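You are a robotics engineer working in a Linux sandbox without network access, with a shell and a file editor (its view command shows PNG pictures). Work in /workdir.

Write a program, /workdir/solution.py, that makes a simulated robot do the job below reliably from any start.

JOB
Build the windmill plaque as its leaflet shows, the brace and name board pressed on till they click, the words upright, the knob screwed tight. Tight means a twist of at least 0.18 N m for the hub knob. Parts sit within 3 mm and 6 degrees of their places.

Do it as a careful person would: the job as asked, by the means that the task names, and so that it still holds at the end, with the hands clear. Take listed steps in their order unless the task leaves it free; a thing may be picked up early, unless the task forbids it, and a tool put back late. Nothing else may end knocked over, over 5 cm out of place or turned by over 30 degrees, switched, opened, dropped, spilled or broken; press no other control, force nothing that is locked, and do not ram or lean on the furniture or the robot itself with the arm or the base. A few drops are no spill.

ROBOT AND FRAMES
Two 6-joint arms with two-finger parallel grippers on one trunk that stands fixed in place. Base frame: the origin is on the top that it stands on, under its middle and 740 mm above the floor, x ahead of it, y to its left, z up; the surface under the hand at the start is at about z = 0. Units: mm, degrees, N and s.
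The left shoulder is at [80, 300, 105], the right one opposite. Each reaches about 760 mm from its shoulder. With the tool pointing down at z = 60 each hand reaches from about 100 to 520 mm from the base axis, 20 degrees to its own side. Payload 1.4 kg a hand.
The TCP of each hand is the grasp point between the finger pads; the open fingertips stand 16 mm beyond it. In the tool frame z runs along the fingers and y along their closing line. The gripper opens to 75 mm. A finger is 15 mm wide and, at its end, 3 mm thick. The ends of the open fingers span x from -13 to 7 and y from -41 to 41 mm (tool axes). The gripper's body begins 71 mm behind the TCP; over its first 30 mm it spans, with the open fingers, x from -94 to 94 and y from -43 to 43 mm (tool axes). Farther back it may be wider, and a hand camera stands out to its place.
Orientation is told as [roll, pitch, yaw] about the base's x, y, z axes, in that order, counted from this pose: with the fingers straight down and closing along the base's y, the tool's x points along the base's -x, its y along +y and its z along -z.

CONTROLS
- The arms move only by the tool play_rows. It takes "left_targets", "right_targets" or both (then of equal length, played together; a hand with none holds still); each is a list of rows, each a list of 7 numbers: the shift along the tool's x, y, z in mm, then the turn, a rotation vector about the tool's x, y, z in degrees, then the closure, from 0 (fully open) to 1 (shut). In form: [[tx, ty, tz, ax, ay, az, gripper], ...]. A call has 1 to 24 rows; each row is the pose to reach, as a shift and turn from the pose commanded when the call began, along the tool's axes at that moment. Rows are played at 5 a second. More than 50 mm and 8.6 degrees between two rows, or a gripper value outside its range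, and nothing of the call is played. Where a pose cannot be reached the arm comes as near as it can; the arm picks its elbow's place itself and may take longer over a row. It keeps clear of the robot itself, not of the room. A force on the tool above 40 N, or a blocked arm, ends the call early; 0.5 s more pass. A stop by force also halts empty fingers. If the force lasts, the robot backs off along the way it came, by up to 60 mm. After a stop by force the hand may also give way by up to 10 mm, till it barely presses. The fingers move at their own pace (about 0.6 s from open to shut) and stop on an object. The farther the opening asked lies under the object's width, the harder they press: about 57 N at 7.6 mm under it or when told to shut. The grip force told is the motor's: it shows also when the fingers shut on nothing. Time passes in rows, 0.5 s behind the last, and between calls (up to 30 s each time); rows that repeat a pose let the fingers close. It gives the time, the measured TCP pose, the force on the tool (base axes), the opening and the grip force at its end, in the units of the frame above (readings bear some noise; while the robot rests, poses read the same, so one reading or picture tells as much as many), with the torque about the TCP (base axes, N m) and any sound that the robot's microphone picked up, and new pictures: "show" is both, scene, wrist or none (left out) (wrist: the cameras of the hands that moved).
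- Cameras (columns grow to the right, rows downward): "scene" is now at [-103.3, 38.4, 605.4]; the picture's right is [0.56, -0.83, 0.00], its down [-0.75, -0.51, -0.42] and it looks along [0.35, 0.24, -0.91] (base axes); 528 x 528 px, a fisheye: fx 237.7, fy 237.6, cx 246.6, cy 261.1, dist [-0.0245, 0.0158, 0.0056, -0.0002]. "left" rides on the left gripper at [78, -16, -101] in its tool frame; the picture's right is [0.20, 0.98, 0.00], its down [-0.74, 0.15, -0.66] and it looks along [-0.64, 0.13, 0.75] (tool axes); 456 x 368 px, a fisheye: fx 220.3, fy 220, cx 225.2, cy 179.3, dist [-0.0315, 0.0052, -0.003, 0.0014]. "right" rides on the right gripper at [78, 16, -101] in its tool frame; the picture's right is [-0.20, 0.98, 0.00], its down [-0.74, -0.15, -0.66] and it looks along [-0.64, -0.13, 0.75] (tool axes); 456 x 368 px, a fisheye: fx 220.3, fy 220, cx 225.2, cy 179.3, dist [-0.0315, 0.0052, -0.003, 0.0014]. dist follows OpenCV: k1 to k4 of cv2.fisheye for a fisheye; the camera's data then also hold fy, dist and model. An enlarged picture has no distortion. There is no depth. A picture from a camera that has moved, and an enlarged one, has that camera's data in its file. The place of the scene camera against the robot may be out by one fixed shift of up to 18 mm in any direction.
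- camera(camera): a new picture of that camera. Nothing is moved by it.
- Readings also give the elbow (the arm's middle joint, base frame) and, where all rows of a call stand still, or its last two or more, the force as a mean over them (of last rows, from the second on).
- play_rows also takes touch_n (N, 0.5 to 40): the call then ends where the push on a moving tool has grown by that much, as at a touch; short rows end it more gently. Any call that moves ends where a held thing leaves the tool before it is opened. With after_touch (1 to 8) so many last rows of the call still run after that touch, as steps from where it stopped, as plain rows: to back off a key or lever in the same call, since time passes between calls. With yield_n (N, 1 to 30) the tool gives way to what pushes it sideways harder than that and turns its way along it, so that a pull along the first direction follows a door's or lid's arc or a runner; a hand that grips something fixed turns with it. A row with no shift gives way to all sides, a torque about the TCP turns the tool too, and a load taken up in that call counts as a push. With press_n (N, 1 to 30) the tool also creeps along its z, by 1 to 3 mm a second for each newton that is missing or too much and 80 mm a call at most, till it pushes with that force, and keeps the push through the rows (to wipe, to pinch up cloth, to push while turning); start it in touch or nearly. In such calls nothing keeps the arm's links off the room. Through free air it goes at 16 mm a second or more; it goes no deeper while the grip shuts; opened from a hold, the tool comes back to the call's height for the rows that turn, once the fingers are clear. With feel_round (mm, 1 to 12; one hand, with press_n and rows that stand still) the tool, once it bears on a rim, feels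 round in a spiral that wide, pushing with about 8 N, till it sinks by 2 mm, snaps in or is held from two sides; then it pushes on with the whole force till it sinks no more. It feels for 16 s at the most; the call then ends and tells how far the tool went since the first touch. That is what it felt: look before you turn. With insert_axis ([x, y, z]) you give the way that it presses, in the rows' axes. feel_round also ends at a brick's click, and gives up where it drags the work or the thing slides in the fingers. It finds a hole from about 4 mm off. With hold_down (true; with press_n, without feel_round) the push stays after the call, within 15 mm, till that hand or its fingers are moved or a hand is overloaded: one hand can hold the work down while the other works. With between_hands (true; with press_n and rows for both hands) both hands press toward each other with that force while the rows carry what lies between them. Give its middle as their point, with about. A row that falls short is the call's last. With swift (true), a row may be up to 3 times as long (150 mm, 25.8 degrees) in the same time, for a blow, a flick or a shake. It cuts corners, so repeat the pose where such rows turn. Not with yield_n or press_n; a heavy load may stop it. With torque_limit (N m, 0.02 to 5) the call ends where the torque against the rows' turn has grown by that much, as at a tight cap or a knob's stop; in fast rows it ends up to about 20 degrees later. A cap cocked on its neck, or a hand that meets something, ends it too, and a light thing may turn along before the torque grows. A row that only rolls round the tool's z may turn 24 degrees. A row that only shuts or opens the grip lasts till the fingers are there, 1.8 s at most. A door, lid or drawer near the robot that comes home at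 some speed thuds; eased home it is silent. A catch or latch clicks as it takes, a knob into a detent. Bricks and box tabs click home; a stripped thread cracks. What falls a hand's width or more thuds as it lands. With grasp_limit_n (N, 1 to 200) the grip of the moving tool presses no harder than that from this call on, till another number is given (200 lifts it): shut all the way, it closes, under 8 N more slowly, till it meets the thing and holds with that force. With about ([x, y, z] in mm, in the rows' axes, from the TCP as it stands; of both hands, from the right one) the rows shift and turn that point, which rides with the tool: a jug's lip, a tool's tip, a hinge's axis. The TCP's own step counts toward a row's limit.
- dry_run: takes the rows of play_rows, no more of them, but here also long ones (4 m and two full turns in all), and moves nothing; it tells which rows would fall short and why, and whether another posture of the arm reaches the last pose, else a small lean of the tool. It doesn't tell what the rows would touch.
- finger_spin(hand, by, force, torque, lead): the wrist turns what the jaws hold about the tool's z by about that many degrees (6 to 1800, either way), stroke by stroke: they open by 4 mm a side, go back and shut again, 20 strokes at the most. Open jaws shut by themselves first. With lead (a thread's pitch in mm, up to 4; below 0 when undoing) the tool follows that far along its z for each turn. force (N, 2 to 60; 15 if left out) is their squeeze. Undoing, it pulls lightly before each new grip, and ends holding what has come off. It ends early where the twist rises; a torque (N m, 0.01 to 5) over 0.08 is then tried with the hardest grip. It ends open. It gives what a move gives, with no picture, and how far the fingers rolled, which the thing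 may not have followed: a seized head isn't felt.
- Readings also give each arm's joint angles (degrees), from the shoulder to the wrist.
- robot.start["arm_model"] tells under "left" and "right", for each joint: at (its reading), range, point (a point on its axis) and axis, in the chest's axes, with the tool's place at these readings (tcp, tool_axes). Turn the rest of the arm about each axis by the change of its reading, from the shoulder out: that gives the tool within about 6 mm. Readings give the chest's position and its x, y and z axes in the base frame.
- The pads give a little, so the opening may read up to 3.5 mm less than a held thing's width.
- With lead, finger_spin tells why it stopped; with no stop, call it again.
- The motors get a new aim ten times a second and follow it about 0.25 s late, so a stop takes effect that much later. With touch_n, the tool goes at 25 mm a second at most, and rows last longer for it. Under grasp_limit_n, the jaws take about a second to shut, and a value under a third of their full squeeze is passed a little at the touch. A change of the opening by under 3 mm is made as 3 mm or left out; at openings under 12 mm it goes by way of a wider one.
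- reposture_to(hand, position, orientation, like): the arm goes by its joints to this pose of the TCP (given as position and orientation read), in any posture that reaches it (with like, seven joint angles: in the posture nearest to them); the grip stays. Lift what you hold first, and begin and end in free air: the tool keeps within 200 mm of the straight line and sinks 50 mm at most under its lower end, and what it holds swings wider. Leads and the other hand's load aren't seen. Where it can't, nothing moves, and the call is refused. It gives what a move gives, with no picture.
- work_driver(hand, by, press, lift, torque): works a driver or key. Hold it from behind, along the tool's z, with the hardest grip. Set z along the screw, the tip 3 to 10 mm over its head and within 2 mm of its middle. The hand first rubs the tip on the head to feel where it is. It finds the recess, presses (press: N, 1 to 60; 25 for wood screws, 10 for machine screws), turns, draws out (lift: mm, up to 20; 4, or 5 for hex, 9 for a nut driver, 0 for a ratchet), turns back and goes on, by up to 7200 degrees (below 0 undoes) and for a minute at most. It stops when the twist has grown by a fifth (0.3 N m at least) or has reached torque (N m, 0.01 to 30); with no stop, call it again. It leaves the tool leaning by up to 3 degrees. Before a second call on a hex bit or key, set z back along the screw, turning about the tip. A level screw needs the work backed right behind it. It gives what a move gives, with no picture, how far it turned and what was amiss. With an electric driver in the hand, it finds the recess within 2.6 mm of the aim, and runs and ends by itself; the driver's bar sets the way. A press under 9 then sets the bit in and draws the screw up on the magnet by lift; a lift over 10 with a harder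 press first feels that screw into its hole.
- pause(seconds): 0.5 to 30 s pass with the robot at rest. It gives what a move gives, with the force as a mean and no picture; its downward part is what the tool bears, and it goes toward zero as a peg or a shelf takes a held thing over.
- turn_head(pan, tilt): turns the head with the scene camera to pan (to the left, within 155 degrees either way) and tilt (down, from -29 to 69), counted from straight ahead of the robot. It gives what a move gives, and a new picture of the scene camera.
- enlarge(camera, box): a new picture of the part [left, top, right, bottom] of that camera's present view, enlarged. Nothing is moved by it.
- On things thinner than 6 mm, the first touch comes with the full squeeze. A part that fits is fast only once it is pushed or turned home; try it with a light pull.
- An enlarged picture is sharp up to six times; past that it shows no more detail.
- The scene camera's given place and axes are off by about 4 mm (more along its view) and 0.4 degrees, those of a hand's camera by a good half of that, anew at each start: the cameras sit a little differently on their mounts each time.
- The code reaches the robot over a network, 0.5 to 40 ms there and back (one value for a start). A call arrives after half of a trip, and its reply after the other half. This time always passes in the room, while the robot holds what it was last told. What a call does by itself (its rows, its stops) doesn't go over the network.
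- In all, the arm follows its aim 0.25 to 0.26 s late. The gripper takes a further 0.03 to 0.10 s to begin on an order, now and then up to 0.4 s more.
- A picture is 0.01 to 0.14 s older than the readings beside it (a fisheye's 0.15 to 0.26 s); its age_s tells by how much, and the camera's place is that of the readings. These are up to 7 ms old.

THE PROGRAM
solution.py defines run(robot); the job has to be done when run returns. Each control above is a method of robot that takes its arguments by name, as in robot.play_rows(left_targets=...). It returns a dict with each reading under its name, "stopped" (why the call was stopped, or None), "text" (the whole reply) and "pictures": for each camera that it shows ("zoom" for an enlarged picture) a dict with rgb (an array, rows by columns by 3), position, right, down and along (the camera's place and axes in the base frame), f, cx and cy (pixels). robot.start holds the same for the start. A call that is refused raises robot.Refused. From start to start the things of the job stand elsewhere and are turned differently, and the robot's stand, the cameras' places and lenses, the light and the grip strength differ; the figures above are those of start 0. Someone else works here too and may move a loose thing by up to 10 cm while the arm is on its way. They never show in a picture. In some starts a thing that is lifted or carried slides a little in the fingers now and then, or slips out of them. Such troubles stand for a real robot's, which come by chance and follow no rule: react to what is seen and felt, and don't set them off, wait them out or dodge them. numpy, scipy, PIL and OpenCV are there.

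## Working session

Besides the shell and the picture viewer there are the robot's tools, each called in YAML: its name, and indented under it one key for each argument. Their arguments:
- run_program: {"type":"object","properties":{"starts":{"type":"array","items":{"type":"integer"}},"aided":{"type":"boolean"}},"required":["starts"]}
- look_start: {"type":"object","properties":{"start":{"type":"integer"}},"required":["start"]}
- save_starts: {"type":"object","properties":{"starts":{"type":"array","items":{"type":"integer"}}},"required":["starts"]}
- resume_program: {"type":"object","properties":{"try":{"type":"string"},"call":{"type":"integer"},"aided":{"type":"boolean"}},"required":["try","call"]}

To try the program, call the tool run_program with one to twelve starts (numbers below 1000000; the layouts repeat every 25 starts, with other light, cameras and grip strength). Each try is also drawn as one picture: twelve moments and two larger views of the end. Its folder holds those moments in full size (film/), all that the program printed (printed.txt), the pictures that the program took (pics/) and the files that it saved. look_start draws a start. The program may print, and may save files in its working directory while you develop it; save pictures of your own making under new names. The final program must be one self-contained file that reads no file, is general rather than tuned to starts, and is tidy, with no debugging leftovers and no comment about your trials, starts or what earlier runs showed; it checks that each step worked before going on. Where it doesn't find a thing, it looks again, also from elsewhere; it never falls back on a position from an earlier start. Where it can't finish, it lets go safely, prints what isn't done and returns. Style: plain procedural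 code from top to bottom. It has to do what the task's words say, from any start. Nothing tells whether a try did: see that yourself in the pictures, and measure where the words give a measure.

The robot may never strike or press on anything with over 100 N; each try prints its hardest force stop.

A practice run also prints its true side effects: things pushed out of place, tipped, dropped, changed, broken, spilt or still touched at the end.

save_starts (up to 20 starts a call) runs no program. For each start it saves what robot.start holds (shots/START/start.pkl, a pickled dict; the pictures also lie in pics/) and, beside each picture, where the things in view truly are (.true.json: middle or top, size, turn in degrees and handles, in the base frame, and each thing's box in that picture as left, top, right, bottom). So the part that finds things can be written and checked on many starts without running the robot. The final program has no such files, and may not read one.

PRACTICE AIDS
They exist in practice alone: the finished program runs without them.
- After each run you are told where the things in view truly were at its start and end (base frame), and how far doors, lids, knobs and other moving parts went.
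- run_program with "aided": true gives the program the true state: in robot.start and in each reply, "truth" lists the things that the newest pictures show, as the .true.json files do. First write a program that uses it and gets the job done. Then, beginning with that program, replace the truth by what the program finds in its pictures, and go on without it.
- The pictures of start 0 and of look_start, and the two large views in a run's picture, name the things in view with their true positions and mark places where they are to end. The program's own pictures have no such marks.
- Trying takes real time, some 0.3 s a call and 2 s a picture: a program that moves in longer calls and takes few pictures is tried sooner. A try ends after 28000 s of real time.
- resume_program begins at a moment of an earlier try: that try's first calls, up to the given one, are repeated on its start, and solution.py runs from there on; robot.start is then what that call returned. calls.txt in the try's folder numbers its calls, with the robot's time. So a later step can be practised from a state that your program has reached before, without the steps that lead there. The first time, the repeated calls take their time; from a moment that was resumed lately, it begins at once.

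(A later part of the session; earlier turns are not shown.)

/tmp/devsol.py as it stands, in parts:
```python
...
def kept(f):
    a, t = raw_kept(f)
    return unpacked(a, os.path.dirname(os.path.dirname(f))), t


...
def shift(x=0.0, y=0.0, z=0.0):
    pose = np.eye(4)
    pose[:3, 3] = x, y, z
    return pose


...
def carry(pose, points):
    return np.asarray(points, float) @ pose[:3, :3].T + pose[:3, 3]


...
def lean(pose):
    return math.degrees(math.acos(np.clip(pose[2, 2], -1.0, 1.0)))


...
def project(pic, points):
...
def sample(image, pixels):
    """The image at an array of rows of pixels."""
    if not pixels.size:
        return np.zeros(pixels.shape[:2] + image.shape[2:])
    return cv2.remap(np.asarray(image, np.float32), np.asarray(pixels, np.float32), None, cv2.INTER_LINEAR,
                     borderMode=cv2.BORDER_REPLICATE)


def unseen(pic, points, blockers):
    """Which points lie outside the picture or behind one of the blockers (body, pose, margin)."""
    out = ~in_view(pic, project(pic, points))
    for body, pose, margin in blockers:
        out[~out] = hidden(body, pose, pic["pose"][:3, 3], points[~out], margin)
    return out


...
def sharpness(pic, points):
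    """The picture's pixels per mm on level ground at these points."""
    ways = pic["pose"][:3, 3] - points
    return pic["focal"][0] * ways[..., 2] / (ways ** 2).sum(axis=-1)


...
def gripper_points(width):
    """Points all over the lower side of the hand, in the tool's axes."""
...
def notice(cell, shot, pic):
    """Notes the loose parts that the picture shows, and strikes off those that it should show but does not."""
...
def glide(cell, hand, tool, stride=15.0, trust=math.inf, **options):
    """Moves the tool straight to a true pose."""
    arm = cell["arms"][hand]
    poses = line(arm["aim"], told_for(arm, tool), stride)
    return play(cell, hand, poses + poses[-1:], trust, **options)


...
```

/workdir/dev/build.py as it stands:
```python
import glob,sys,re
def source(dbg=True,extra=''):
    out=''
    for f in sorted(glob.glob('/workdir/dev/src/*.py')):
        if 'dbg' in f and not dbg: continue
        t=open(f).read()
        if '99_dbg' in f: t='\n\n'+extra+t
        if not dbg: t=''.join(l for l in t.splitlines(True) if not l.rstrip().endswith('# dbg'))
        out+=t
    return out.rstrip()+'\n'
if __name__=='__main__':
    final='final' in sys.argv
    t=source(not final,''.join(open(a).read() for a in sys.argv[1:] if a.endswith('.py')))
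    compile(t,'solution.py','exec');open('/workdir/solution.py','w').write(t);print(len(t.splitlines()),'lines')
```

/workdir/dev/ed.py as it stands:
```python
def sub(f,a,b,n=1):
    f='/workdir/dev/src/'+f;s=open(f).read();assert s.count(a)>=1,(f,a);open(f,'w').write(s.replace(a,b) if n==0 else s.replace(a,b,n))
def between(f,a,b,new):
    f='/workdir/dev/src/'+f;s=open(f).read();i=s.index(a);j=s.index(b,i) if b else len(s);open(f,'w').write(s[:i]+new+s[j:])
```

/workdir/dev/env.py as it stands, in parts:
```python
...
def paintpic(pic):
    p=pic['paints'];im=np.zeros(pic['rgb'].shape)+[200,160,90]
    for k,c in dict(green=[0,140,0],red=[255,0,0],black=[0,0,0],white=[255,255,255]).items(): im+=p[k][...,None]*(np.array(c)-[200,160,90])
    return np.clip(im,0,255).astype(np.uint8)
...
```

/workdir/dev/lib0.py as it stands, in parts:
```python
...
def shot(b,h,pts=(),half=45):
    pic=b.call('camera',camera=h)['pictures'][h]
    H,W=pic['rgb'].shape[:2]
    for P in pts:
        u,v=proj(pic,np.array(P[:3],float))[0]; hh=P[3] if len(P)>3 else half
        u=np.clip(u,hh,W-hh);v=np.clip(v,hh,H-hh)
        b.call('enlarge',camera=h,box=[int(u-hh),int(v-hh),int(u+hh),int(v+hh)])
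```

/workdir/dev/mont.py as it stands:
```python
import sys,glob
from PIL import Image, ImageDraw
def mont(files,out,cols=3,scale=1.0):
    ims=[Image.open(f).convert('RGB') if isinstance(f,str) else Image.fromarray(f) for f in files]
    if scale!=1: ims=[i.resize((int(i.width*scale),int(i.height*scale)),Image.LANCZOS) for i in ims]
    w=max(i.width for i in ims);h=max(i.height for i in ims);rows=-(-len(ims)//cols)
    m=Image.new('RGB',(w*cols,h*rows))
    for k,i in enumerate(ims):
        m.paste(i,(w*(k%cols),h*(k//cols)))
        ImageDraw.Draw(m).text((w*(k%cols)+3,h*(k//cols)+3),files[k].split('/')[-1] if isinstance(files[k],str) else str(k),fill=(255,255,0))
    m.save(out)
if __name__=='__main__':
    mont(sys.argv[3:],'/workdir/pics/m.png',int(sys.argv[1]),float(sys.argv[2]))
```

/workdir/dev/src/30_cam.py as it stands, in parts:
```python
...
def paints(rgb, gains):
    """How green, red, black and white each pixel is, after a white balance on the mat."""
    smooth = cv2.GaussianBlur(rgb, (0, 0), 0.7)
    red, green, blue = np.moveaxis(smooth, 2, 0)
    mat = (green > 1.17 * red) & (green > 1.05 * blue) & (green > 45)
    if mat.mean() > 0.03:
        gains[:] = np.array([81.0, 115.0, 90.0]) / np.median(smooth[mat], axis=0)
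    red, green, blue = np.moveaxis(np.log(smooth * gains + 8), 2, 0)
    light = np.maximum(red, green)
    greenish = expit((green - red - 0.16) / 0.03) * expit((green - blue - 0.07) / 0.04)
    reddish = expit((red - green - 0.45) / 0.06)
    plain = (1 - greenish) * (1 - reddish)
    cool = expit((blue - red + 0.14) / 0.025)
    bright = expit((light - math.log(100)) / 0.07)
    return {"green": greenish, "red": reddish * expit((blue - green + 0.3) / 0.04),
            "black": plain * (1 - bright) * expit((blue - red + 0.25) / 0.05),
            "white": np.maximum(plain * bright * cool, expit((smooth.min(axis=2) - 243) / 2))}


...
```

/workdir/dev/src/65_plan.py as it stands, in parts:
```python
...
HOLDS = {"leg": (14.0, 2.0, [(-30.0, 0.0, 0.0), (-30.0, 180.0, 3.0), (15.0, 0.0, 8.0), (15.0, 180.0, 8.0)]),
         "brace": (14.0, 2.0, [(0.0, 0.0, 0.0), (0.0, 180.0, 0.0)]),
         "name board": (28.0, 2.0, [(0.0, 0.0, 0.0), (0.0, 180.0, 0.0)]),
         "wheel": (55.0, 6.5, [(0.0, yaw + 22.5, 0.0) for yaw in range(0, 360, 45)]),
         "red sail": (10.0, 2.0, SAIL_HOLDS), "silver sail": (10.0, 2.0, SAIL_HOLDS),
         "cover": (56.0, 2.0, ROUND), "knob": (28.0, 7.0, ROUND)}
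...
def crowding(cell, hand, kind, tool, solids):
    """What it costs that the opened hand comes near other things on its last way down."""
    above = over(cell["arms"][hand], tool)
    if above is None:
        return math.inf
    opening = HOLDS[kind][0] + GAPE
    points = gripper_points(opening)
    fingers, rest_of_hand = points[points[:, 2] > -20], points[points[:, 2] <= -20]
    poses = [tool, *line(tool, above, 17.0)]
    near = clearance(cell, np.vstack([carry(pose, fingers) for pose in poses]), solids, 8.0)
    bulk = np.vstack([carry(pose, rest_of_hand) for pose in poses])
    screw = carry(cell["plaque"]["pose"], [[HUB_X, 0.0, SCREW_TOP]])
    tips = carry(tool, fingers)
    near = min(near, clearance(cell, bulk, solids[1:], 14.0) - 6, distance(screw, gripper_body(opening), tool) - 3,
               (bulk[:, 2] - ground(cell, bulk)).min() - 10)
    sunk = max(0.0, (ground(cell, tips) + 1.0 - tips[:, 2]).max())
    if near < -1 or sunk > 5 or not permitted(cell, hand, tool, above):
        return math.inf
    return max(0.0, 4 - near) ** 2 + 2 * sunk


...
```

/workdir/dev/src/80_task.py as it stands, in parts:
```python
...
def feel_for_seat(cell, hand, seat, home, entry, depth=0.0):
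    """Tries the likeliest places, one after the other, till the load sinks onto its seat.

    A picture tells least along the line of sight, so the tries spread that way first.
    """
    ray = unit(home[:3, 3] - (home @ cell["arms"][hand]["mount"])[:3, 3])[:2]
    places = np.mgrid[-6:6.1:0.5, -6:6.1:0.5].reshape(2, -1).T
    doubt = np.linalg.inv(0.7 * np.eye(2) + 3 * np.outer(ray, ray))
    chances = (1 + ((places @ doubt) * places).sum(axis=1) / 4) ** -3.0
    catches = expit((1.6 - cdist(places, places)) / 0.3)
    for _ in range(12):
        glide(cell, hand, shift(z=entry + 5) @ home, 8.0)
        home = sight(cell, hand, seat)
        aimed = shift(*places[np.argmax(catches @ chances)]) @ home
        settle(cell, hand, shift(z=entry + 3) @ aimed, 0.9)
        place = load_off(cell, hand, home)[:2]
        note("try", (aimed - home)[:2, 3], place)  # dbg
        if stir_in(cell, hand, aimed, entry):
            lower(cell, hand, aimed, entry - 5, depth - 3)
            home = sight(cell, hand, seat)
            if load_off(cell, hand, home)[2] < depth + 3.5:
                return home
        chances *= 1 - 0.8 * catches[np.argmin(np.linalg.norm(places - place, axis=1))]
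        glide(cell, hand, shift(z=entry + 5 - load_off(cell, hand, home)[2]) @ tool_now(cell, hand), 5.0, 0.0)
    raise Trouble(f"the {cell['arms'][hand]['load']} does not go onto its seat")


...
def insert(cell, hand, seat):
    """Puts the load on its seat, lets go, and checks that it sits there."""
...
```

resume_program:
  try: "030_start4"
  call: 575

```text
start 4: the program ran to its end; ended at 1039 s after 307 calls; force stops 0; side effects: none; picture: runs/032_start4/film.png
truly, at the start (base frame, mm): pallet plaque middle [340.0, -70.0, 52.0], turned -90.0 degrees; tower leg middle [430.0, 131.0, 15.0], turned -1.0 degrees; tower leg middle [496.0, 179.0, 15.0], turned -1.0 degrees; slotted wheel middle [475.0, 317.0, 17.0], turned 54.0 degrees; red windmill sail middle [175.0, -242.0, 18.0], turned -9.0 degrees; silver windmill sail middle [479.0, -270.0, 19.0], turned -85.0 degrees; red windmill sail middle [190.0, -405.0, 19.0], turned 141.0 degrees; silver windmill sail middle [307.0, -270.0, 19.0], turned -89.0 degrees; red windmill sail middle [351.0, -488.0, 19.0], turned -176.0 degrees; silver windmill sail middle [393.0, -400.0, 19.0], turned -93.0 degrees; red windmill sail middle [401.0, -290.0, 19.0], turned 78.0 degrees; silver windmill sail middle [524.0, -435.0, 18.0], turned 45.0 degrees; white hub cover middle [167.0, 237.0, 12.0], turned -154.0 degrees; tower brace middle [305.0, 125.0, 15.0], turned -86.0 degrees; red name board middle [212.0, 333.0, 15.0], turned -175.0 degrees; hub knob middle [64.0, 83.0, 15.0], turned -161.0 degrees
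truly, at the end (base frame, mm): pallet plaque middle [340.0, -70.0, 52.0], turned -90.0 degrees; tower leg middle [271.0, -101.0, 31.0], turned 15.0 degrees; tower leg middle [272.0, -39.0, 31.0], turned -15.0 degrees; slotted wheel middle [380.0, -70.0, 63.0], turned 0.0 degrees; red windmill sail middle [380.0, -11.0, 69.0], turned 90.0 degrees; silver windmill sail middle [422.0, -27.0, 69.0], turned 46.0 degrees; red windmill sail middle [380.0, -130.0, 69.0], turned -90.0 degrees; silver windmill sail middle [338.0, -113.0, 69.0], turned -134.0 degrees; red windmill sail middle [321.0, -70.0, 69.0], turned 179.0 degrees; silver windmill sail middle [337.0, -28.0, 69.0], turned 135.0 degrees; red windmill sail middle [439.0, -70.0, 69.0], turned -1.0 degrees; silver windmill sail middle [422.0, -112.0, 69.0], turned -45.0 degrees; white hub cover middle [380.0, -70.0, 78.0], turned 145.0 degrees; tower brace middle [262.0, -70.0, 43.0], turned -90.0 degrees; red name board middle [214.0, -70.0, 43.0], turned -90.0 degrees; hub knob middle [380.0, -70.0, 103.0], turned 60.0 degrees
030_start4 15 15 the right arm does not get there
```

resume_program:
  try: "030_start6"
  call: 184

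```text
start 6: the program ran to its end; ended at 290 s after 75 calls; force stops 0; side effects: none; picture: runs/033_start6/film.png
truly, at the start (base frame, mm): pallet plaque middle [340.0, -120.0, 52.0], turned -90.0 degrees; tower leg middle [430.0, 81.0, 15.0], turned -1.0 degrees; tower leg middle [430.0, 35.0, 15.0], turned 1.0 degrees; slotted wheel middle [459.0, 213.0, 17.0], turned 11.0 degrees; red windmill sail middle [238.0, -378.0, 19.0], turned 88.0 degrees; silver windmill sail middle [479.0, -320.0, 19.0], turned -85.0 degrees; red windmill sail middle [195.0, -474.0, 19.0], turned 5.0 degrees; silver windmill sail middle [307.0, -320.0, 19.0], turned -89.0 degrees; red windmill sail middle [322.0, -492.0, 19.0], turned -89.0 degrees; silver windmill sail middle [393.0, -450.0, 19.0], turned -93.0 degrees; red windmill sail middle [393.0, -320.0, 19.0], turned -95.0 degrees; silver windmill sail middle [505.0, -490.0, 19.0], turned 150.0 degrees; white hub cover middle [52.0, 136.0, 6.0], turned 84.0 degrees; tower brace middle [305.0, 75.0, 15.0], turned -86.0 degrees; red name board middle [189.0, 267.0, 15.0], turned -170.0 degrees; hub knob middle [126.0, 8.0, 15.0], turned -116.0 degrees
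truly, at the end (base frame, mm): pallet plaque middle [340.0, -120.0, 52.0], turned -90.0 degrees; tower leg middle [273.0, -89.0, 31.0], turned -15.0 degrees; tower leg middle [273.0, -152.0, 31.0], turned 15.0 degrees; slotted wheel middle [459.0, 213.0, 17.0], turned 11.0 degrees; red windmill sail middle [238.0, -378.0, 19.0], turned 88.0 degrees; silver windmill sail middle [479.0, -320.0, 19.0], turned -85.0 degrees; silver windmill sail middle [307.0, -320.0, 19.0], turned -89.0 degrees; red windmill sail middle [322.0, -492.0, 19.0], turned -89.0 degrees; red windmill sail middle [393.0, -320.0, 19.0], turned -95.0 degrees; white hub cover middle [52.0, 136.0, 6.0], turned 84.0 degrees; tower brace middle [262.0, -120.0, 43.0], turned -90.0 degrees; red name board middle [214.0, -120.0, 43.0], turned -90.0 degrees; hub knob middle [126.0, 8.0, 15.0], turned -116.0 degrees; green project board middle [350.0, -120.0, 5.0], turned -90.0 degrees; tea towel middle [258.0, 493.0, 17.0], its own corners [[384.0, 495.0, 2.0], [289.0, 503.0, 1.0], [135.0, 425.0, 1.0], [207.0, 534.0, 15.0]], 19% lying open; windmill plaque leaflet middle [639.0, -137.0, 133.0], turned -89.0 degrees
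030_start6 4 4 it is not sure which way round the leg lies
```

```bash
cd /workdir; dev/lg 031_start9 0 2000 'plan|examined|picked|load|TROUBLE|^short|stirred|^try' | cut -c1-170 | head -75
```

```text
[350] plan red sail [25.8, 34.8] [153.88 -357.77 9.19] right direct
[354] examined red sail [153.91 -357.76 8.67] 124.03 23.37 302 0.91 [-0. -0. -0.02 0. -0. -0. ]
[358] examined red sail [154.05 -357.77 7.98] 124.18 22.92 324 0.89 [0. -0. 0. 0. 0. 0.]
[359] picked red sail [-0.16 0.71 -0.02 0.2 0.62 0.06] 9.20
[364] load red sail [(198, 0.92)] [-1.66 0.05 0.53 -0.13 -2.39 0.29]
[367] load red sail [(200, 0.92)] [-1.7 0.03 0.48 -0.09 -2.27 0.37]
[368] try [0. 0.] [0.25 0.16]
[371] stirred [-0.49 0.29 4.93] [-2.0, 0.1, -0.6]
[375] load red sail [(197, 0.93)] [-1.68 0.04 0.48 -0.09 -2.25 0.39]
[379] load red sail [(199, 0.93)] [-1.7 0.03 0.47 -0.07 -2.29 0.4 ]
[380] try [0. 0.] [-0.44 -0.54]
[383] stirred [0.89 0.47 4.71] [-3.5, -0.2, -0.3]
[387] load red sail [(199, 0.93)] [-1.67 0.03 0.49 -0.07 -2.29 0.42]
[391] load red sail [(199, 0.93)] [-1.71 0.04 0.48 -0.1 -2.34 0.4 ]
[392] try [0.5 0.5] [0.34 0.35]
[395] stirred [0.17 0.71 4.22] [-2.1, -0.5, 0.8]
[399] load red sail [(199, 0.93)] [-1.68 0.04 0.49 -0.06 -2.29 0.42]
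[403] load red sail [(199, 0.93)] [-1.72 0.08 0.51 -0.15 -2.42 0.29]
[404] try [-1. 0.5] [-0.59 0.82]
[407] stirred [0.7 -0.1 4.91] [-2.3, 0.1, -0.4]
[411] load red sail [(200, 0.93)] [-1.69 0.01 0.49 -0.03 -2.3 0.43]
[415] load red sail [(200, 0.93)] [-1.73 0.08 0.53 -0.16 -2.44 0.3 ]
[416] try [1. -1.] [1.31 -0.77]
[419] stirred [-0.21 0.31 5.17] [-2.6, 0.2, 0.5]
[423] load red sail [(200, 0.93)] [-1.74 0.06 0.53 -0.16 -2.46 0.34]
[427] load red sail [(200, 0.93)] [-1.72 0.03 0.49 -0.07 -2.32 0.45]
[428] try [-1.5 -1. ] [-1.3 -0.29]
[431] stirred [1.32 -0.27 5.26] [-0.8, 0.3, 0.8]
[435] load red sail [(200, 0.93)] [-1.73 0.03 0.49 -0.06 -2.33 0.43]
[439] load red sail [(200, 0.93)] [-1.74 0.07 0.53 -0.14 -2.44 0.32]
[441] try [1.5 1.5] [1.11 1.62]
[444] stirred [1.17 0.32 4.84] [-2.9, -0.5, 1.4]
[448] load red sail [(197, 0.92)] [-1.71 0.02 0.5 -0.02 -2.33 0.45]
[452] load red sail [(200, 0.93)] [-1.74 0.03 0.5 -0.07 -2.36 0.43]
[453] try [0. -2.5] [0.55 -2.11]
[456] stirred [-0.54 -0.15 4.82] [-2.3, 0.3, 0.4]
[460] load red sail [(200, 0.93)] [-1.75 0.04 0.5 -0.07 -2.36 0.42]
[464] load red sail [(200, 0.93)] [-1.74 0.03 0.5 -0.06 -2.35 0.43]
[465] try [-2. 1.5] [-2.35 1.91]
[468] stirred [1.39 0.05 4.68] [-2.7, 0.8, -0.7]
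[472] load red sail [(197, 0.93)] [-1.71 0.01 0.5 -0.06 -2.32 0.43]
[476] load red sail [(200, 0.92)] [-1.76 0.09 0.54 -0.18 -2.48 0.29]
[478] try [2.5 0.5] [2.76 0.8 ]
[481] stirred [-0.64 -0.65 5. ] [-2.8, -0.4, -0.6]
[485] load red sail [(199, 0.92)] [-1.72 0.05 0.51 -0.1 -2.37 0.4 ]
[489] load red sail [(200, 0.93)] [-1.76 0.09 0.53 -0.16 -2.47 0.3 ]
[490] try [-2. -1.5] [-2.19 -1.7 ]
[493] stirred [1.51 -0.49 5.63] [-2.2, -0.3, -0.9]
[497] load red sail [(200, 0.93)] [-1.76 0.03 0.51 -0.06 -2.38 0.43]
[501] load red sail [(199, 0.93)] [-1.75 0.03 0.48 -0.06 -2.37 0.43]
[502] try [0. 3.] [-0.53 2.87]
[505] stirred [0.28 -0.63 5.26] [-1.9, 0.1, -0.7]
[509] load red sail [(197, 0.93)] [-1.73 0.02 0.51 -0.01 -2.36 0.46]
[510] TROUBLE the red sail does not go onto its seat
[521] load red sail [(85, 0.89)] [-1.31 -0.03 0.34 -0.12 -1.7 0.28]
[529] plan red sail [-1.1] [280. 60. 9.] right direct
[532] examined red sail [281.75 60.02 8.98] -29.74 0.01 293 0.90 [0.05 0. 0.04 -0. 0.01 0. ]
[533] plan red sail [-7.5] [281.75 60.02 8.98] right direct
[538] examined red sail [281.88 59.8 8.94] -29.61 0.04 176 0.90 [-0.13 0.1 0.02 -0.04 -0.04 0. ]
[543] examined red sail [282.02 59.86 8.96] -29.62 0.04 181 0.82 [-0.13 0.11 -0.04 -0.05 -0.05 0.01]
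[544] picked red sail [-1.12 -0.14 0.1 -0.26 0.19 0.02] 9.20
[549] load red sail [(45, 0.94)] [-0.53 -0.08 -0.29 -0.06 -0.26 0.08]
[552] load red sail [(47, 0.93)] [-0.43 -0.04 -0.24 -0.1 -0.24 0.02]
[556] try [0. 0.] [0.29 -0.1 ]
[559] stirred [2.55 -0.74 8.11] [3.4, 3.4, 8.7]
[563] load red sail [(46, 0.89)] [-0.35 -0.1 -0.18 -0.02 -0.13 0.08]
[564] try [-0.5 -0.5] [-0.2 -0.3]
[567] stirred [1.31 -0.3 4.73] [2.9, 3.1, 0.3]
[571] load red sail [(11, 0.99)] [-0.32 -0.04 -0.18 0.03 -0.1 -0.05]
```

```bash
cd /workdir; dev/lg 032_start4 0 2000 'hunt|plan|examined|picked|TROUBLE|^short|verify' | cut -c1-170 | head -70
```

```text
[575] hunt silver sail 0 [560. -22.7] 1.63
[577] hunt silver sail 0 [179. 532.3] 1.56
[581] hunt silver sail 0 [305. 532.3] 1.51
[583] hunt silver sail 0 [566. -235.7] 1.20
[586] hunt silver sail 0 [515. -454.7] 1.55
[588] hunt silver sail 0 [413. -409.7] 0.53
[590] hunt silver sail 0 [569. -130.7] 0.51
[592] hunt silver sail 0 [575. 82.3] 0.46
[595] hunt silver sail 75 [182. 532.3] 2.24
[599] hunt silver sail 75 [299. 532.3] 1.84
[601] hunt silver sail 75 [566. -79.7] 1.24
[605] hunt silver sail 75 [569. -241.7] 0.98
[607] hunt silver sail 75 [578. 58.3] 0.62
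[610] hunt silver sail 75 [539. -424.7] 0.36
[613] hunt silver sail 75 [-70. 13.3] 0.33
[618] hunt silver sail 75 [68. -304.7] 0.29
[619] hunt silver sail 75 [62. 298.3] 0.27
[625] hunt silver sail 75 [629. 532.3] 0.18
[629] hunt silver sail 75 [308. -208.7] 0.15
[632] hunt silver sail 75 [629. -685.7] 0.13
[637] plan silver sail [inf, 51.7] [530.18 -432.03 10.6 ] right relay
[641] examined silver sail [530.8 -431.64 8.07] 44.42 15.90 288 0.88 [0.02 -0.01 -0.09 0.01 0.01 -0. ]
[649] plan silver sail [27.7, 40.6] [530.8 -431.64 8.07] right direct
[653] examined silver sail [530.63 -431.33 8.43] 44.93 17.27 305 0.91 [-0. -0. -0.01 0. 0. -0. ]
[657] examined silver sail [529.59 -430.66 7.67] 44.60 19.41 330 0.85 [0. -0. 0.02 -0. -0. 0. ]
[658] picked silver sail [-1.23 -1.2 1.14 4.19 1.3 1.95] 9.20
[682] verify silver sail 294 0.72 [-0.11 0.85 0.43 0.63 0.06 0.26]
[719] plan cover [28.5, 19.7] [178.36 240.6 5.82] left relay
[724] examined cover [180.68 242.35 7.01] 0.10 6.45 207 0.77 [-0.12 -0.13 0.18 0.03 0.01 0.02]
[761] plan cover [23.0, 13.5] [180.68 242.35 7.01] left relay
[765] examined cover [180.08 242.19 7.23] 0.27 6.36 245 0.76 [0. 0. -0.01 -0. -0. -0. ]
[769] examined cover [180.77 242.37 7.64] 0.21 6.25 281 0.63 [0.01 0.01 -0.02 -0. -0. -0. ]
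[770] picked cover [-1.07 -0.11 0.57 -0.96 0.29 0.06] 54.40
[787] plan cover [1.6] [250. 120. 9.] right direct
[792] examined cover [248.36 117.93 8.99] 0.21 0.00 207 0.95 [0.04 -0.01 0.04 0. 0.01 -0. ]
[801] plan cover [-4.2] [248.36 117.93 8.99] right direct
[805] examined cover [248.65 118.86 9.01] 0.02 0.02 231 0.90 [0.07 -0.01 0.08 -0.01 0.04 0. ]
[809] examined cover [248.76 119.39 9. ] -0.18 0.03 265 0.81 [0.06 -0.01 0.1 -0.01 0.04 0. ]
[810] picked cover [-0.08 -0.36 0.81 -0.22 0.08 0.58] 54.00
[833] verify cover 162 0.89 [-0.24 0.67 0.33 0.1 -0.49 -0.15]
[837] plan knob [3.5] [75.51 84.47 -0.01] right direct
[841] examined knob [73.97 87.54 -0.01] -0.50 0.00 121 0.89 [-0.06 -0.06 0.33 -0.03 0.03 -0.01]
[843] plan knob [-2.5] [73.97 87.54 -0.01] right direct
[847] examined knob [74.12 87.32 -0. ] -0.53 0.00 141 0.89 [-0.05 0.03 0.08 -0.01 0. -0.01]
[851] examined knob [74.23 87.23 -0.01] -0.94 0.01 169 0.90 [-0.21 -0.11 0.47 -0.04 0.05 -0.03]
[852] picked knob [0.5 -1.05 0.04 0.19 -0.07 0.41] 26.50
[882] verify knob 122 0.84 [0.11 -0.2 -0.64 -0.62 -1.15 -0. ]
```

```bash
cd /workdir; dev/lg 031_start9 364 400 'down|off seat|stirred|wheel'; dev/lg 031_start9 556 580 'down|off seat|stirred|wheel|verify'; cd dev; python3 v1.py 031_start9 367 375 387
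```

```text
[364] wheel [0.13 0.39 0.81 -0.01 0.01 -0.7 ] 636 0.79
[364] off seat [-0.25 -3.11 31.85 -2.59 0.25 -0.19]
[367] wheel [0.05 0.44 0.72 0.01 0.01 -0.77] 629 0.76
[367] off seat [-0.9 0.81 15.3 -0.26 0.24 -0.05]
[371] stirred [-0.49 0.29 4.93] [-2.0, 0.1, -0.6]
[372] down 1.00 [-0.58 1.28 3.55] [1.1, -1.6, 5.1]
[373] down -3.00 [-0.84 1.85 3.53] [-1.0, -2.1, 10.0]
[375] wheel [0.18 0.64 1.27 0.04 0.04 -0.76] 655 0.74
[375] off seat [0.56 0.07 3.76 0.9 -0.12 -0.15]
[379] wheel [-0.2 0.49 1.08 0.04 0.04 0.16] 636 0.76
[379] off seat [0.23 -0.08 14.51 0.26 0.21 -0.98]
[383] stirred [0.89 0.47 4.71] [-3.5, -0.2, -0.3]
[384] down 1.00 [0.28 1.2 4.48] [1.6, -0.3, 5.7]
[385] down -3.00 [0.22 2.3 4.42] [0.6, -2.7, 10.2]
[387] wheel [0.22 0.67 0.91 0.02 0.01 0.22] 636 0.74
[387] off seat [0.47 1.9 5.54 1.3 -0.58 0.14]
[391] wheel [-0.11 0.42 1.11 0.02 0.01 1.03] 635 0.75
[391] off seat [-0.03 0.81 13.85 0.11 0.1 -0.72]
[395] stirred [0.17 0.71 4.22] [-2.1, -0.5, 0.8]
[396] down 1.00 [0.02 0.94 3.45] [-2.3, -1.5, 5.0]
[397] down -3.00 [0.13 1.31 3.14] [1.6, -2.6, 12.0]
[399] wheel [0.66 0.69 0.84 0.01 0.01 -0.08] 645 0.75
[399] off seat [-0.41 1.04 4.43 0.71 0.12 1.14]
[559] stirred [2.55 -0.74 8.11] [3.4, 3.4, 8.7]
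[563] wheel [-0.18 -0.33 0.74 0.03 -0. 1.12] 1089 0.82
[563] off seat [-0.03 0.72 14.83 -0.34 -0.41 1.2 ]
[567] stirred [1.31 -0.3 4.73] [2.9, 3.1, 0.3]
[568] down 1.00 [1.07 0.72 1.86] [0.8, 1.2, 2.1]
[569] down -3.00 [0.9 0.23 -1.16] [4.0, 2.7, 5.4]
[571] wheel [-0.3 -0.43 0.69 -0.04 -0.03 0.35] 1104 0.81
[571] off seat [-0.67 -0.25 -0.76 0.57 -0.39 0.75]
[577] verify red sail 138 0.94 [-0.75 -0.71 -0.33 -0.26 -0.33 0.4 ]
```

View /workdir/pics/m.png

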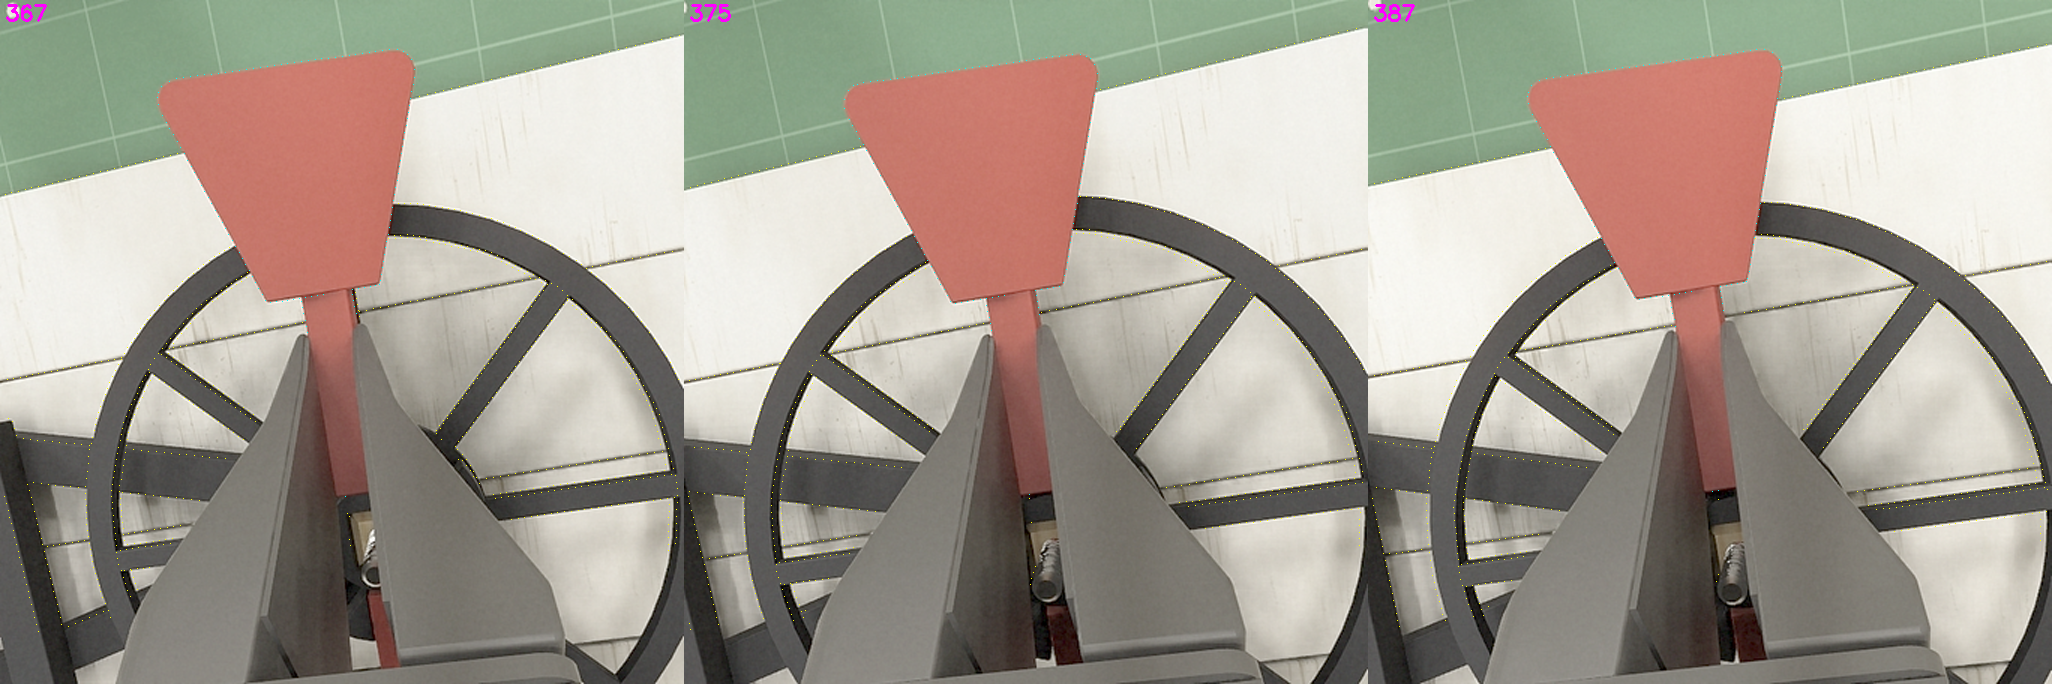

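```bash
cd /workdir/dev; ./lg 032_start4 586 637 'silver sail .5[0-9][0-9]\S* +-4|hunt.*-4' ; python3 - <<'EOF'
from env import *
ims=[]
for c in (588,590,613,637):
    fs=glob.glob(f'../runs/032_start4/keep/{c:04d}_*notice*') or sorted(f for f in glob.glob(f'../runs/032_start4/keep/*notice*') if int(os.path.basename(f)[:4])<=c)[-1:]
    (cell,shot,pic),_=kept(fs[0]);print(fs[0],pic['pose'][:3,3])
    u,v=project(pic,np.array([530,-432,15.])).astype(int);u=np.clip(u,50,400);v=np.clip(v,50,318)
    a=np.vstack([np.clip(pic['rgb'],0,255).astype(np.uint8)[v-50:v+50,u-50:u+50],paintpic(pic)[v-50:v+50,u-50:u+50]])
    ims.append(cv2.resize(a,None,fx=3,fy=3,interpolation=cv2.INTER_CUBIC))
cv2.imwrite('../pics/m.png',np.hstack(ims)[...,::-1])
EOF
```

```text
[586] hunt silver sail 0 [515. -454.7] 1.55
[588] hunt silver sail 0 [413. -409.7] 0.53
[610] hunt silver sail 75 [539. -424.7] 0.36
../runs/032_start4/keep/0588_0011_notice.pkl [ 374.55 -390.56  215.62]
../runs/032_start4/keep/0590_0013_notice.pkl [ 305.06 -360.34  241.13]
../runs/032_start4/keep/0613_0029_notice.pkl [ 401.75 -461.37  229.98]
../runs/032_start4/keep/0635_0039_notice.pkl [ 396.22 -606.68  196.56]
```

View /workdir/pics/m.png

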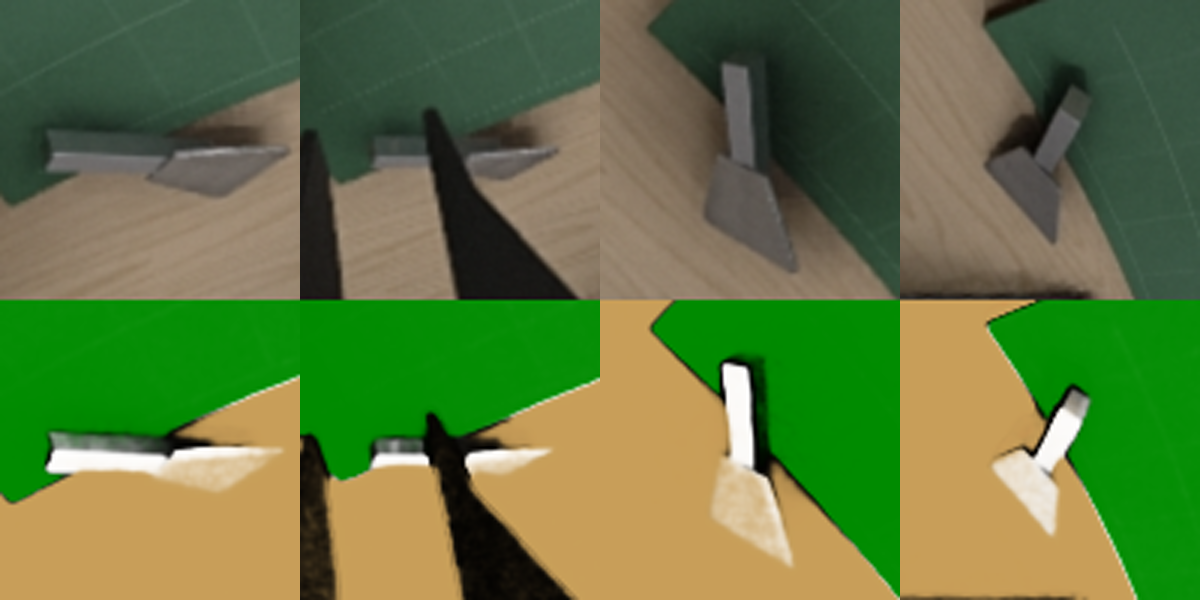

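```bash
cd /workdir/dev; python3 - <<'EOF'
from env import *
def vals(pic,pts,bl):
    pts=pts[~unseen(pic,pts,bl)]
    sm=cv2.GaussianBlur(pic['rgb'],(0,0),.7)*pic['gains']
    c=np.log(sample(sm,project(pic,pts)[None])[0]+8) if len(pts) else np.zeros((0,3))
    return c[:,2]-c[:,0],np.exp(c[:,:2].max(axis=1,initial=0))
for run in ['032_start4','030_start0','030_start3','030_start4','030_start6','030_start9','030_start14','029_start1','029_start2','029_start5','029_start7']:
    W,S,L=[],[],[]
    for f in sorted(glob.glob(f'../runs/{run}/keep/*notice*'))[:24]:
        (cell,shot,pic),_=kept(f)
        if 'hand' not in shot: continue
        M=cell['mat']['pose'];bl=shot['blockers']+[(cell['leaflet']['body'],cell['leaflet']['pose'],10)]
        pts=np.array([[x,y,-9] for x in (-200,-215,200,215) for y in range(-420,420,10)]+[[x,y,-9] for y in (-460,-480,-500) for x in range(-160,170,10)],float)
        pts=carry(M,pts);pts=pts[sharpness(pic,pts)>.35]
        v,_=vals(pic,pts,bl)
        if len(v)>20: W.append(np.percentile(v,[50,90]))
        for p in cell['loose']:
            if p['kind']=='silver sail' and sharpness(pic,p['pose'][:3,3])>.35:
                v,l=vals(pic,carry(p['pose'],np.array([[x,y,13.6+.21*y] for x in (15,25,35) for y in (-10,0,10)])),bl)
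                if len(v)>5: S.append(np.median(v));L.append(np.median(l))
    W=np.array(W)
    print(run,'wood med',np.percentile(W[:,0],[0,50,100]),'p90',np.percentile(W[:,1],[50,90]),'silver',np.percentile(S,[0,10,50,100]) if S else '',np.percentile(L,[0,50]) if L else '')
EOF
```

```text
032_start4 wood med [-0.36 -0.33 -0.28] p90 [-0.29 -0.13] silver [-0.03 -0.03 -0.03 -0.03] [155.74 155.74]
030_start0 wood med [-0.34 -0.3  -0.27] p90 [-0.28 -0.08] silver [-0.01 -0.    0.02  0.03] [151.3  176.72]
030_start3 wood med [-0.35 -0.31 -0.27] p90 [-0.29 -0.26] silver [-0.22 -0.01  0.01  0.03] [140.41 170.56]
030_start4 wood med [-0.39 -0.33 -0.3 ] p90 [-0.31 -0.05] silver [-0.05 -0.04 -0.    0.01] [137.73 217.7 ]
030_start6 wood med [-0.28 -0.27 -0.27] p90 [-0.26 -0.25] silver  
030_start9 wood med [-0.33 -0.29 -0.25] p90 [-0.28 -0.24] silver [-0.    0.02  0.06  0.07] [177.88 203.69]
030_start14 wood med [-0.35 -0.32 -0.29] p90 [-0.31 -0.27] silver [-0.03 -0.01  0.01  0.03] [151.83 203.02]
029_start1 wood med [-0.36 -0.32 -0.29] p90 [-0.3  -0.05] silver [-0.04 -0.03 -0.02  0.  ] [135.63 180.56]
029_start2 wood med [-0.32 -0.3  -0.27] p90 [-0.27 -0.12] silver [0.   0.   0.01 0.03] [158.47 167.63]
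029_start5 wood med [-0.3  -0.27 -0.24] p90 [-0.25 -0.23] silver [0.04 0.04 0.06 0.16] [159.43 186.49]
029_start7 wood med [-0.32 -0.29 -0.27] p90 [-0.27 -0.09] silver [0.   0.01 0.04 0.06] [148.99 217.18]
```

```bash
cd /workdir; cat > /tmp/e.py <<'EOF'
import sys; sys.path.insert(0,'/workdir/dev')
from ed import *
sub('30_cam.py','''    cool = expit((blue - red + 0.14) / 0.025)
''','''    wood = np.median(np.r_[(blue - red)[(np.abs(blue - red + 0.33) < 0.13) & (plain > 0.9)], [-0.27] * 2000])
    cool = expit((blue - red - 0.6 * wood) / 0.025)
''')
sub('65_plan.py','''    points = gripper_points(opening)
    fingers, rest_of_hand = points[points[:, 2] > -20], points[points[:, 2] <= -20]
''','''    points, shut = gripper_points(opening), gripper_points(HOLDS[kind][0])
    fingers = np.vstack([points[points[:, 2] > -20], shut[shut[:, 2] > -20]])
    rest_of_hand = points[points[:, 2] <= -20]
''')
sub('80_task.py','''    for _ in range(12):
        glide(cell, hand, shift(z=entry + 5) @ home, 8.0)''','''    for tries in range(12):
        glide(cell, hand, shift(z=entry + 5) @ home, 8.0)''')
sub('80_task.py','[2] < depth + 3.5:','[2] < depth + min(3.5 + 0.3 * tries, entry / 2):')
EOF
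python3 /tmp/e.py; cd dev; python3 - <<'EOF'
from env import *
import env
env.note=lambda *a: print(*a) if a[0] in('guess','fitted') and a[1]=='silver sail' else None
for c in (588,590,613,635):
    (cell,shot,pic),_=kept(glob.glob(f'../runs/032_start4/keep/{c:04d}_*notice*')[0]);print(c)
    notice(cell,shot,pic);print([(p['kind'],p['pose'][:3,3],lean(p['pose'])) for p in cell['loose'] if 'sail' in p['kind']])
EOF
cat b3.py | head -40
```

```text
588
guess silver sail [ 570.5 -262.7] 0.13 0.14
guess silver sail [ 533.  -430.7] 0.46 1.0
fitted silver sail [ 529.28 -429.94   10.76] 44.268124665662036 17.73218703039439 61 0.7362355808201405 0.3939799 1.0 771.4674
[('silver sail', array([ 529.28, -429.94,   10.76]), 17.73218703039439)]
590
guess silver sail [ 570.5 -261.2] 0.16 0.18
guess silver sail [ 554.  -427.7] 0.32 0.58
[]
613
guess silver sail [ 569.  -258.2] 0.11 0.22
guess silver sail [ 533.  -427.7] 0.49 1.0
fitted silver sail [ 532.96 -430.42    5.2 ] 44.99227382317065 15.497185064549877 62 0.849475140292266 0.38767684 1.0 744.56964
[('silver sail', array([ 532.96, -430.42,    5.2 ]), 15.497185064549877)]
635
guess silver sail [ 534.5 -427.7] 0.75 1.0
fitted silver sail [ 534.12 -428.23    5.13] 44.0831253262729 15.497896783841506 47 0.9100271816925205 0.67180663 1.0 1224.1556
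[('silver sail', array([ 534.12, -428.23,    5.13]), 15.497896783841506)]
from ba2 import *
def make(r0,r2,z2,r3,z3,r4,z4,r5,z5,r6,z6):
    return shape([lathe([(r0,0),(r0,z2-.01)],'black'),lathe([(r2,z2),(r3,z3),(r4,z4),(r5,z5),(r6,z6)],'black')])
p=dict(r0=10,r2=11.4,z2=4,r3=13.85,z3=8.5,r4=13.85,z4=19.1,r5=12.6,z5=22.3,r6=6.35,z6=28.6)
V=views(['013_start1'],'knob')
for c in (649,653):
    a,_=kept(glob.glob(f'../runs/012_start1/keep/0{c}*examine*')[0]);cell,shot,part=a
    part=thing('knob',level(part['pose'],0),spread(2,2,.01,.01,.01,2),make(**p));fit({**shot,'spread':FIXED},[part],[],[part,part])
    V.append(dict(f=str(c),pic=shot['pics'][-1],bl=shot['blockers'],pose=part['pose']))
for i in range(2): p=refine(V,make,p,[k for k in p])
for v in V: print(v['f'],v['pose'][:3,3],v['pic']['pose'][:3,3],round(v['m'],2))
```

```bash
cd /workdir; python3 dev/build.py; python3 - <<'EOF'
import sys; sys.path.insert(0,'/workdir/dev')
from env import *
import env
# the survey still works on kept pictures
for run in ('030_start0','030_start6','029_start5'):
    for f in sorted(glob.glob(f'/workdir/runs/{run}/keep/*notice*'))[:3]:
        (c,shot,pic),_=kept(f)
        if f.endswith('0003_notice.pkl') or 'cell' not in dir() or last!=run: cell=c;last=run
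        notice(cell,shot,pic)
    print(run,sorted(p['kind'] for p in cell['loose']))
    (c,),_=kept(sorted(glob.glob(f'/workdir/runs/{run}/keep/*advance*'))[0]);print('   was',sorted(p['kind'] for p in c['loose']))
EOF
```

```text
2349 lines
030_start0 ['leg', 'red sail', 'red sail', 'red sail', 'red sail', 'silver sail', 'silver sail']
   was ['brace', 'leg', 'leg', 'red sail', 'red sail', 'red sail', 'red sail', 'red sail', 'silver sail', 'silver sail', 'silver sail', 'silver sail']
030_start6 ['brace', 'cover', 'knob', 'leg', 'name board', 'red sail', 'wheel']
   was ['brace', 'cover', 'knob', 'leg', 'leg', 'name board', 'red sail', 'red sail', 'silver sail', 'wheel']
029_start5 ['brace', 'cover', 'knob', 'leg', 'name board', 'wheel']
   was ['brace', 'cover', 'knob', 'leg', 'leg', 'name board', 'red sail', 'silver sail', 'silver sail', 'wheel']
```

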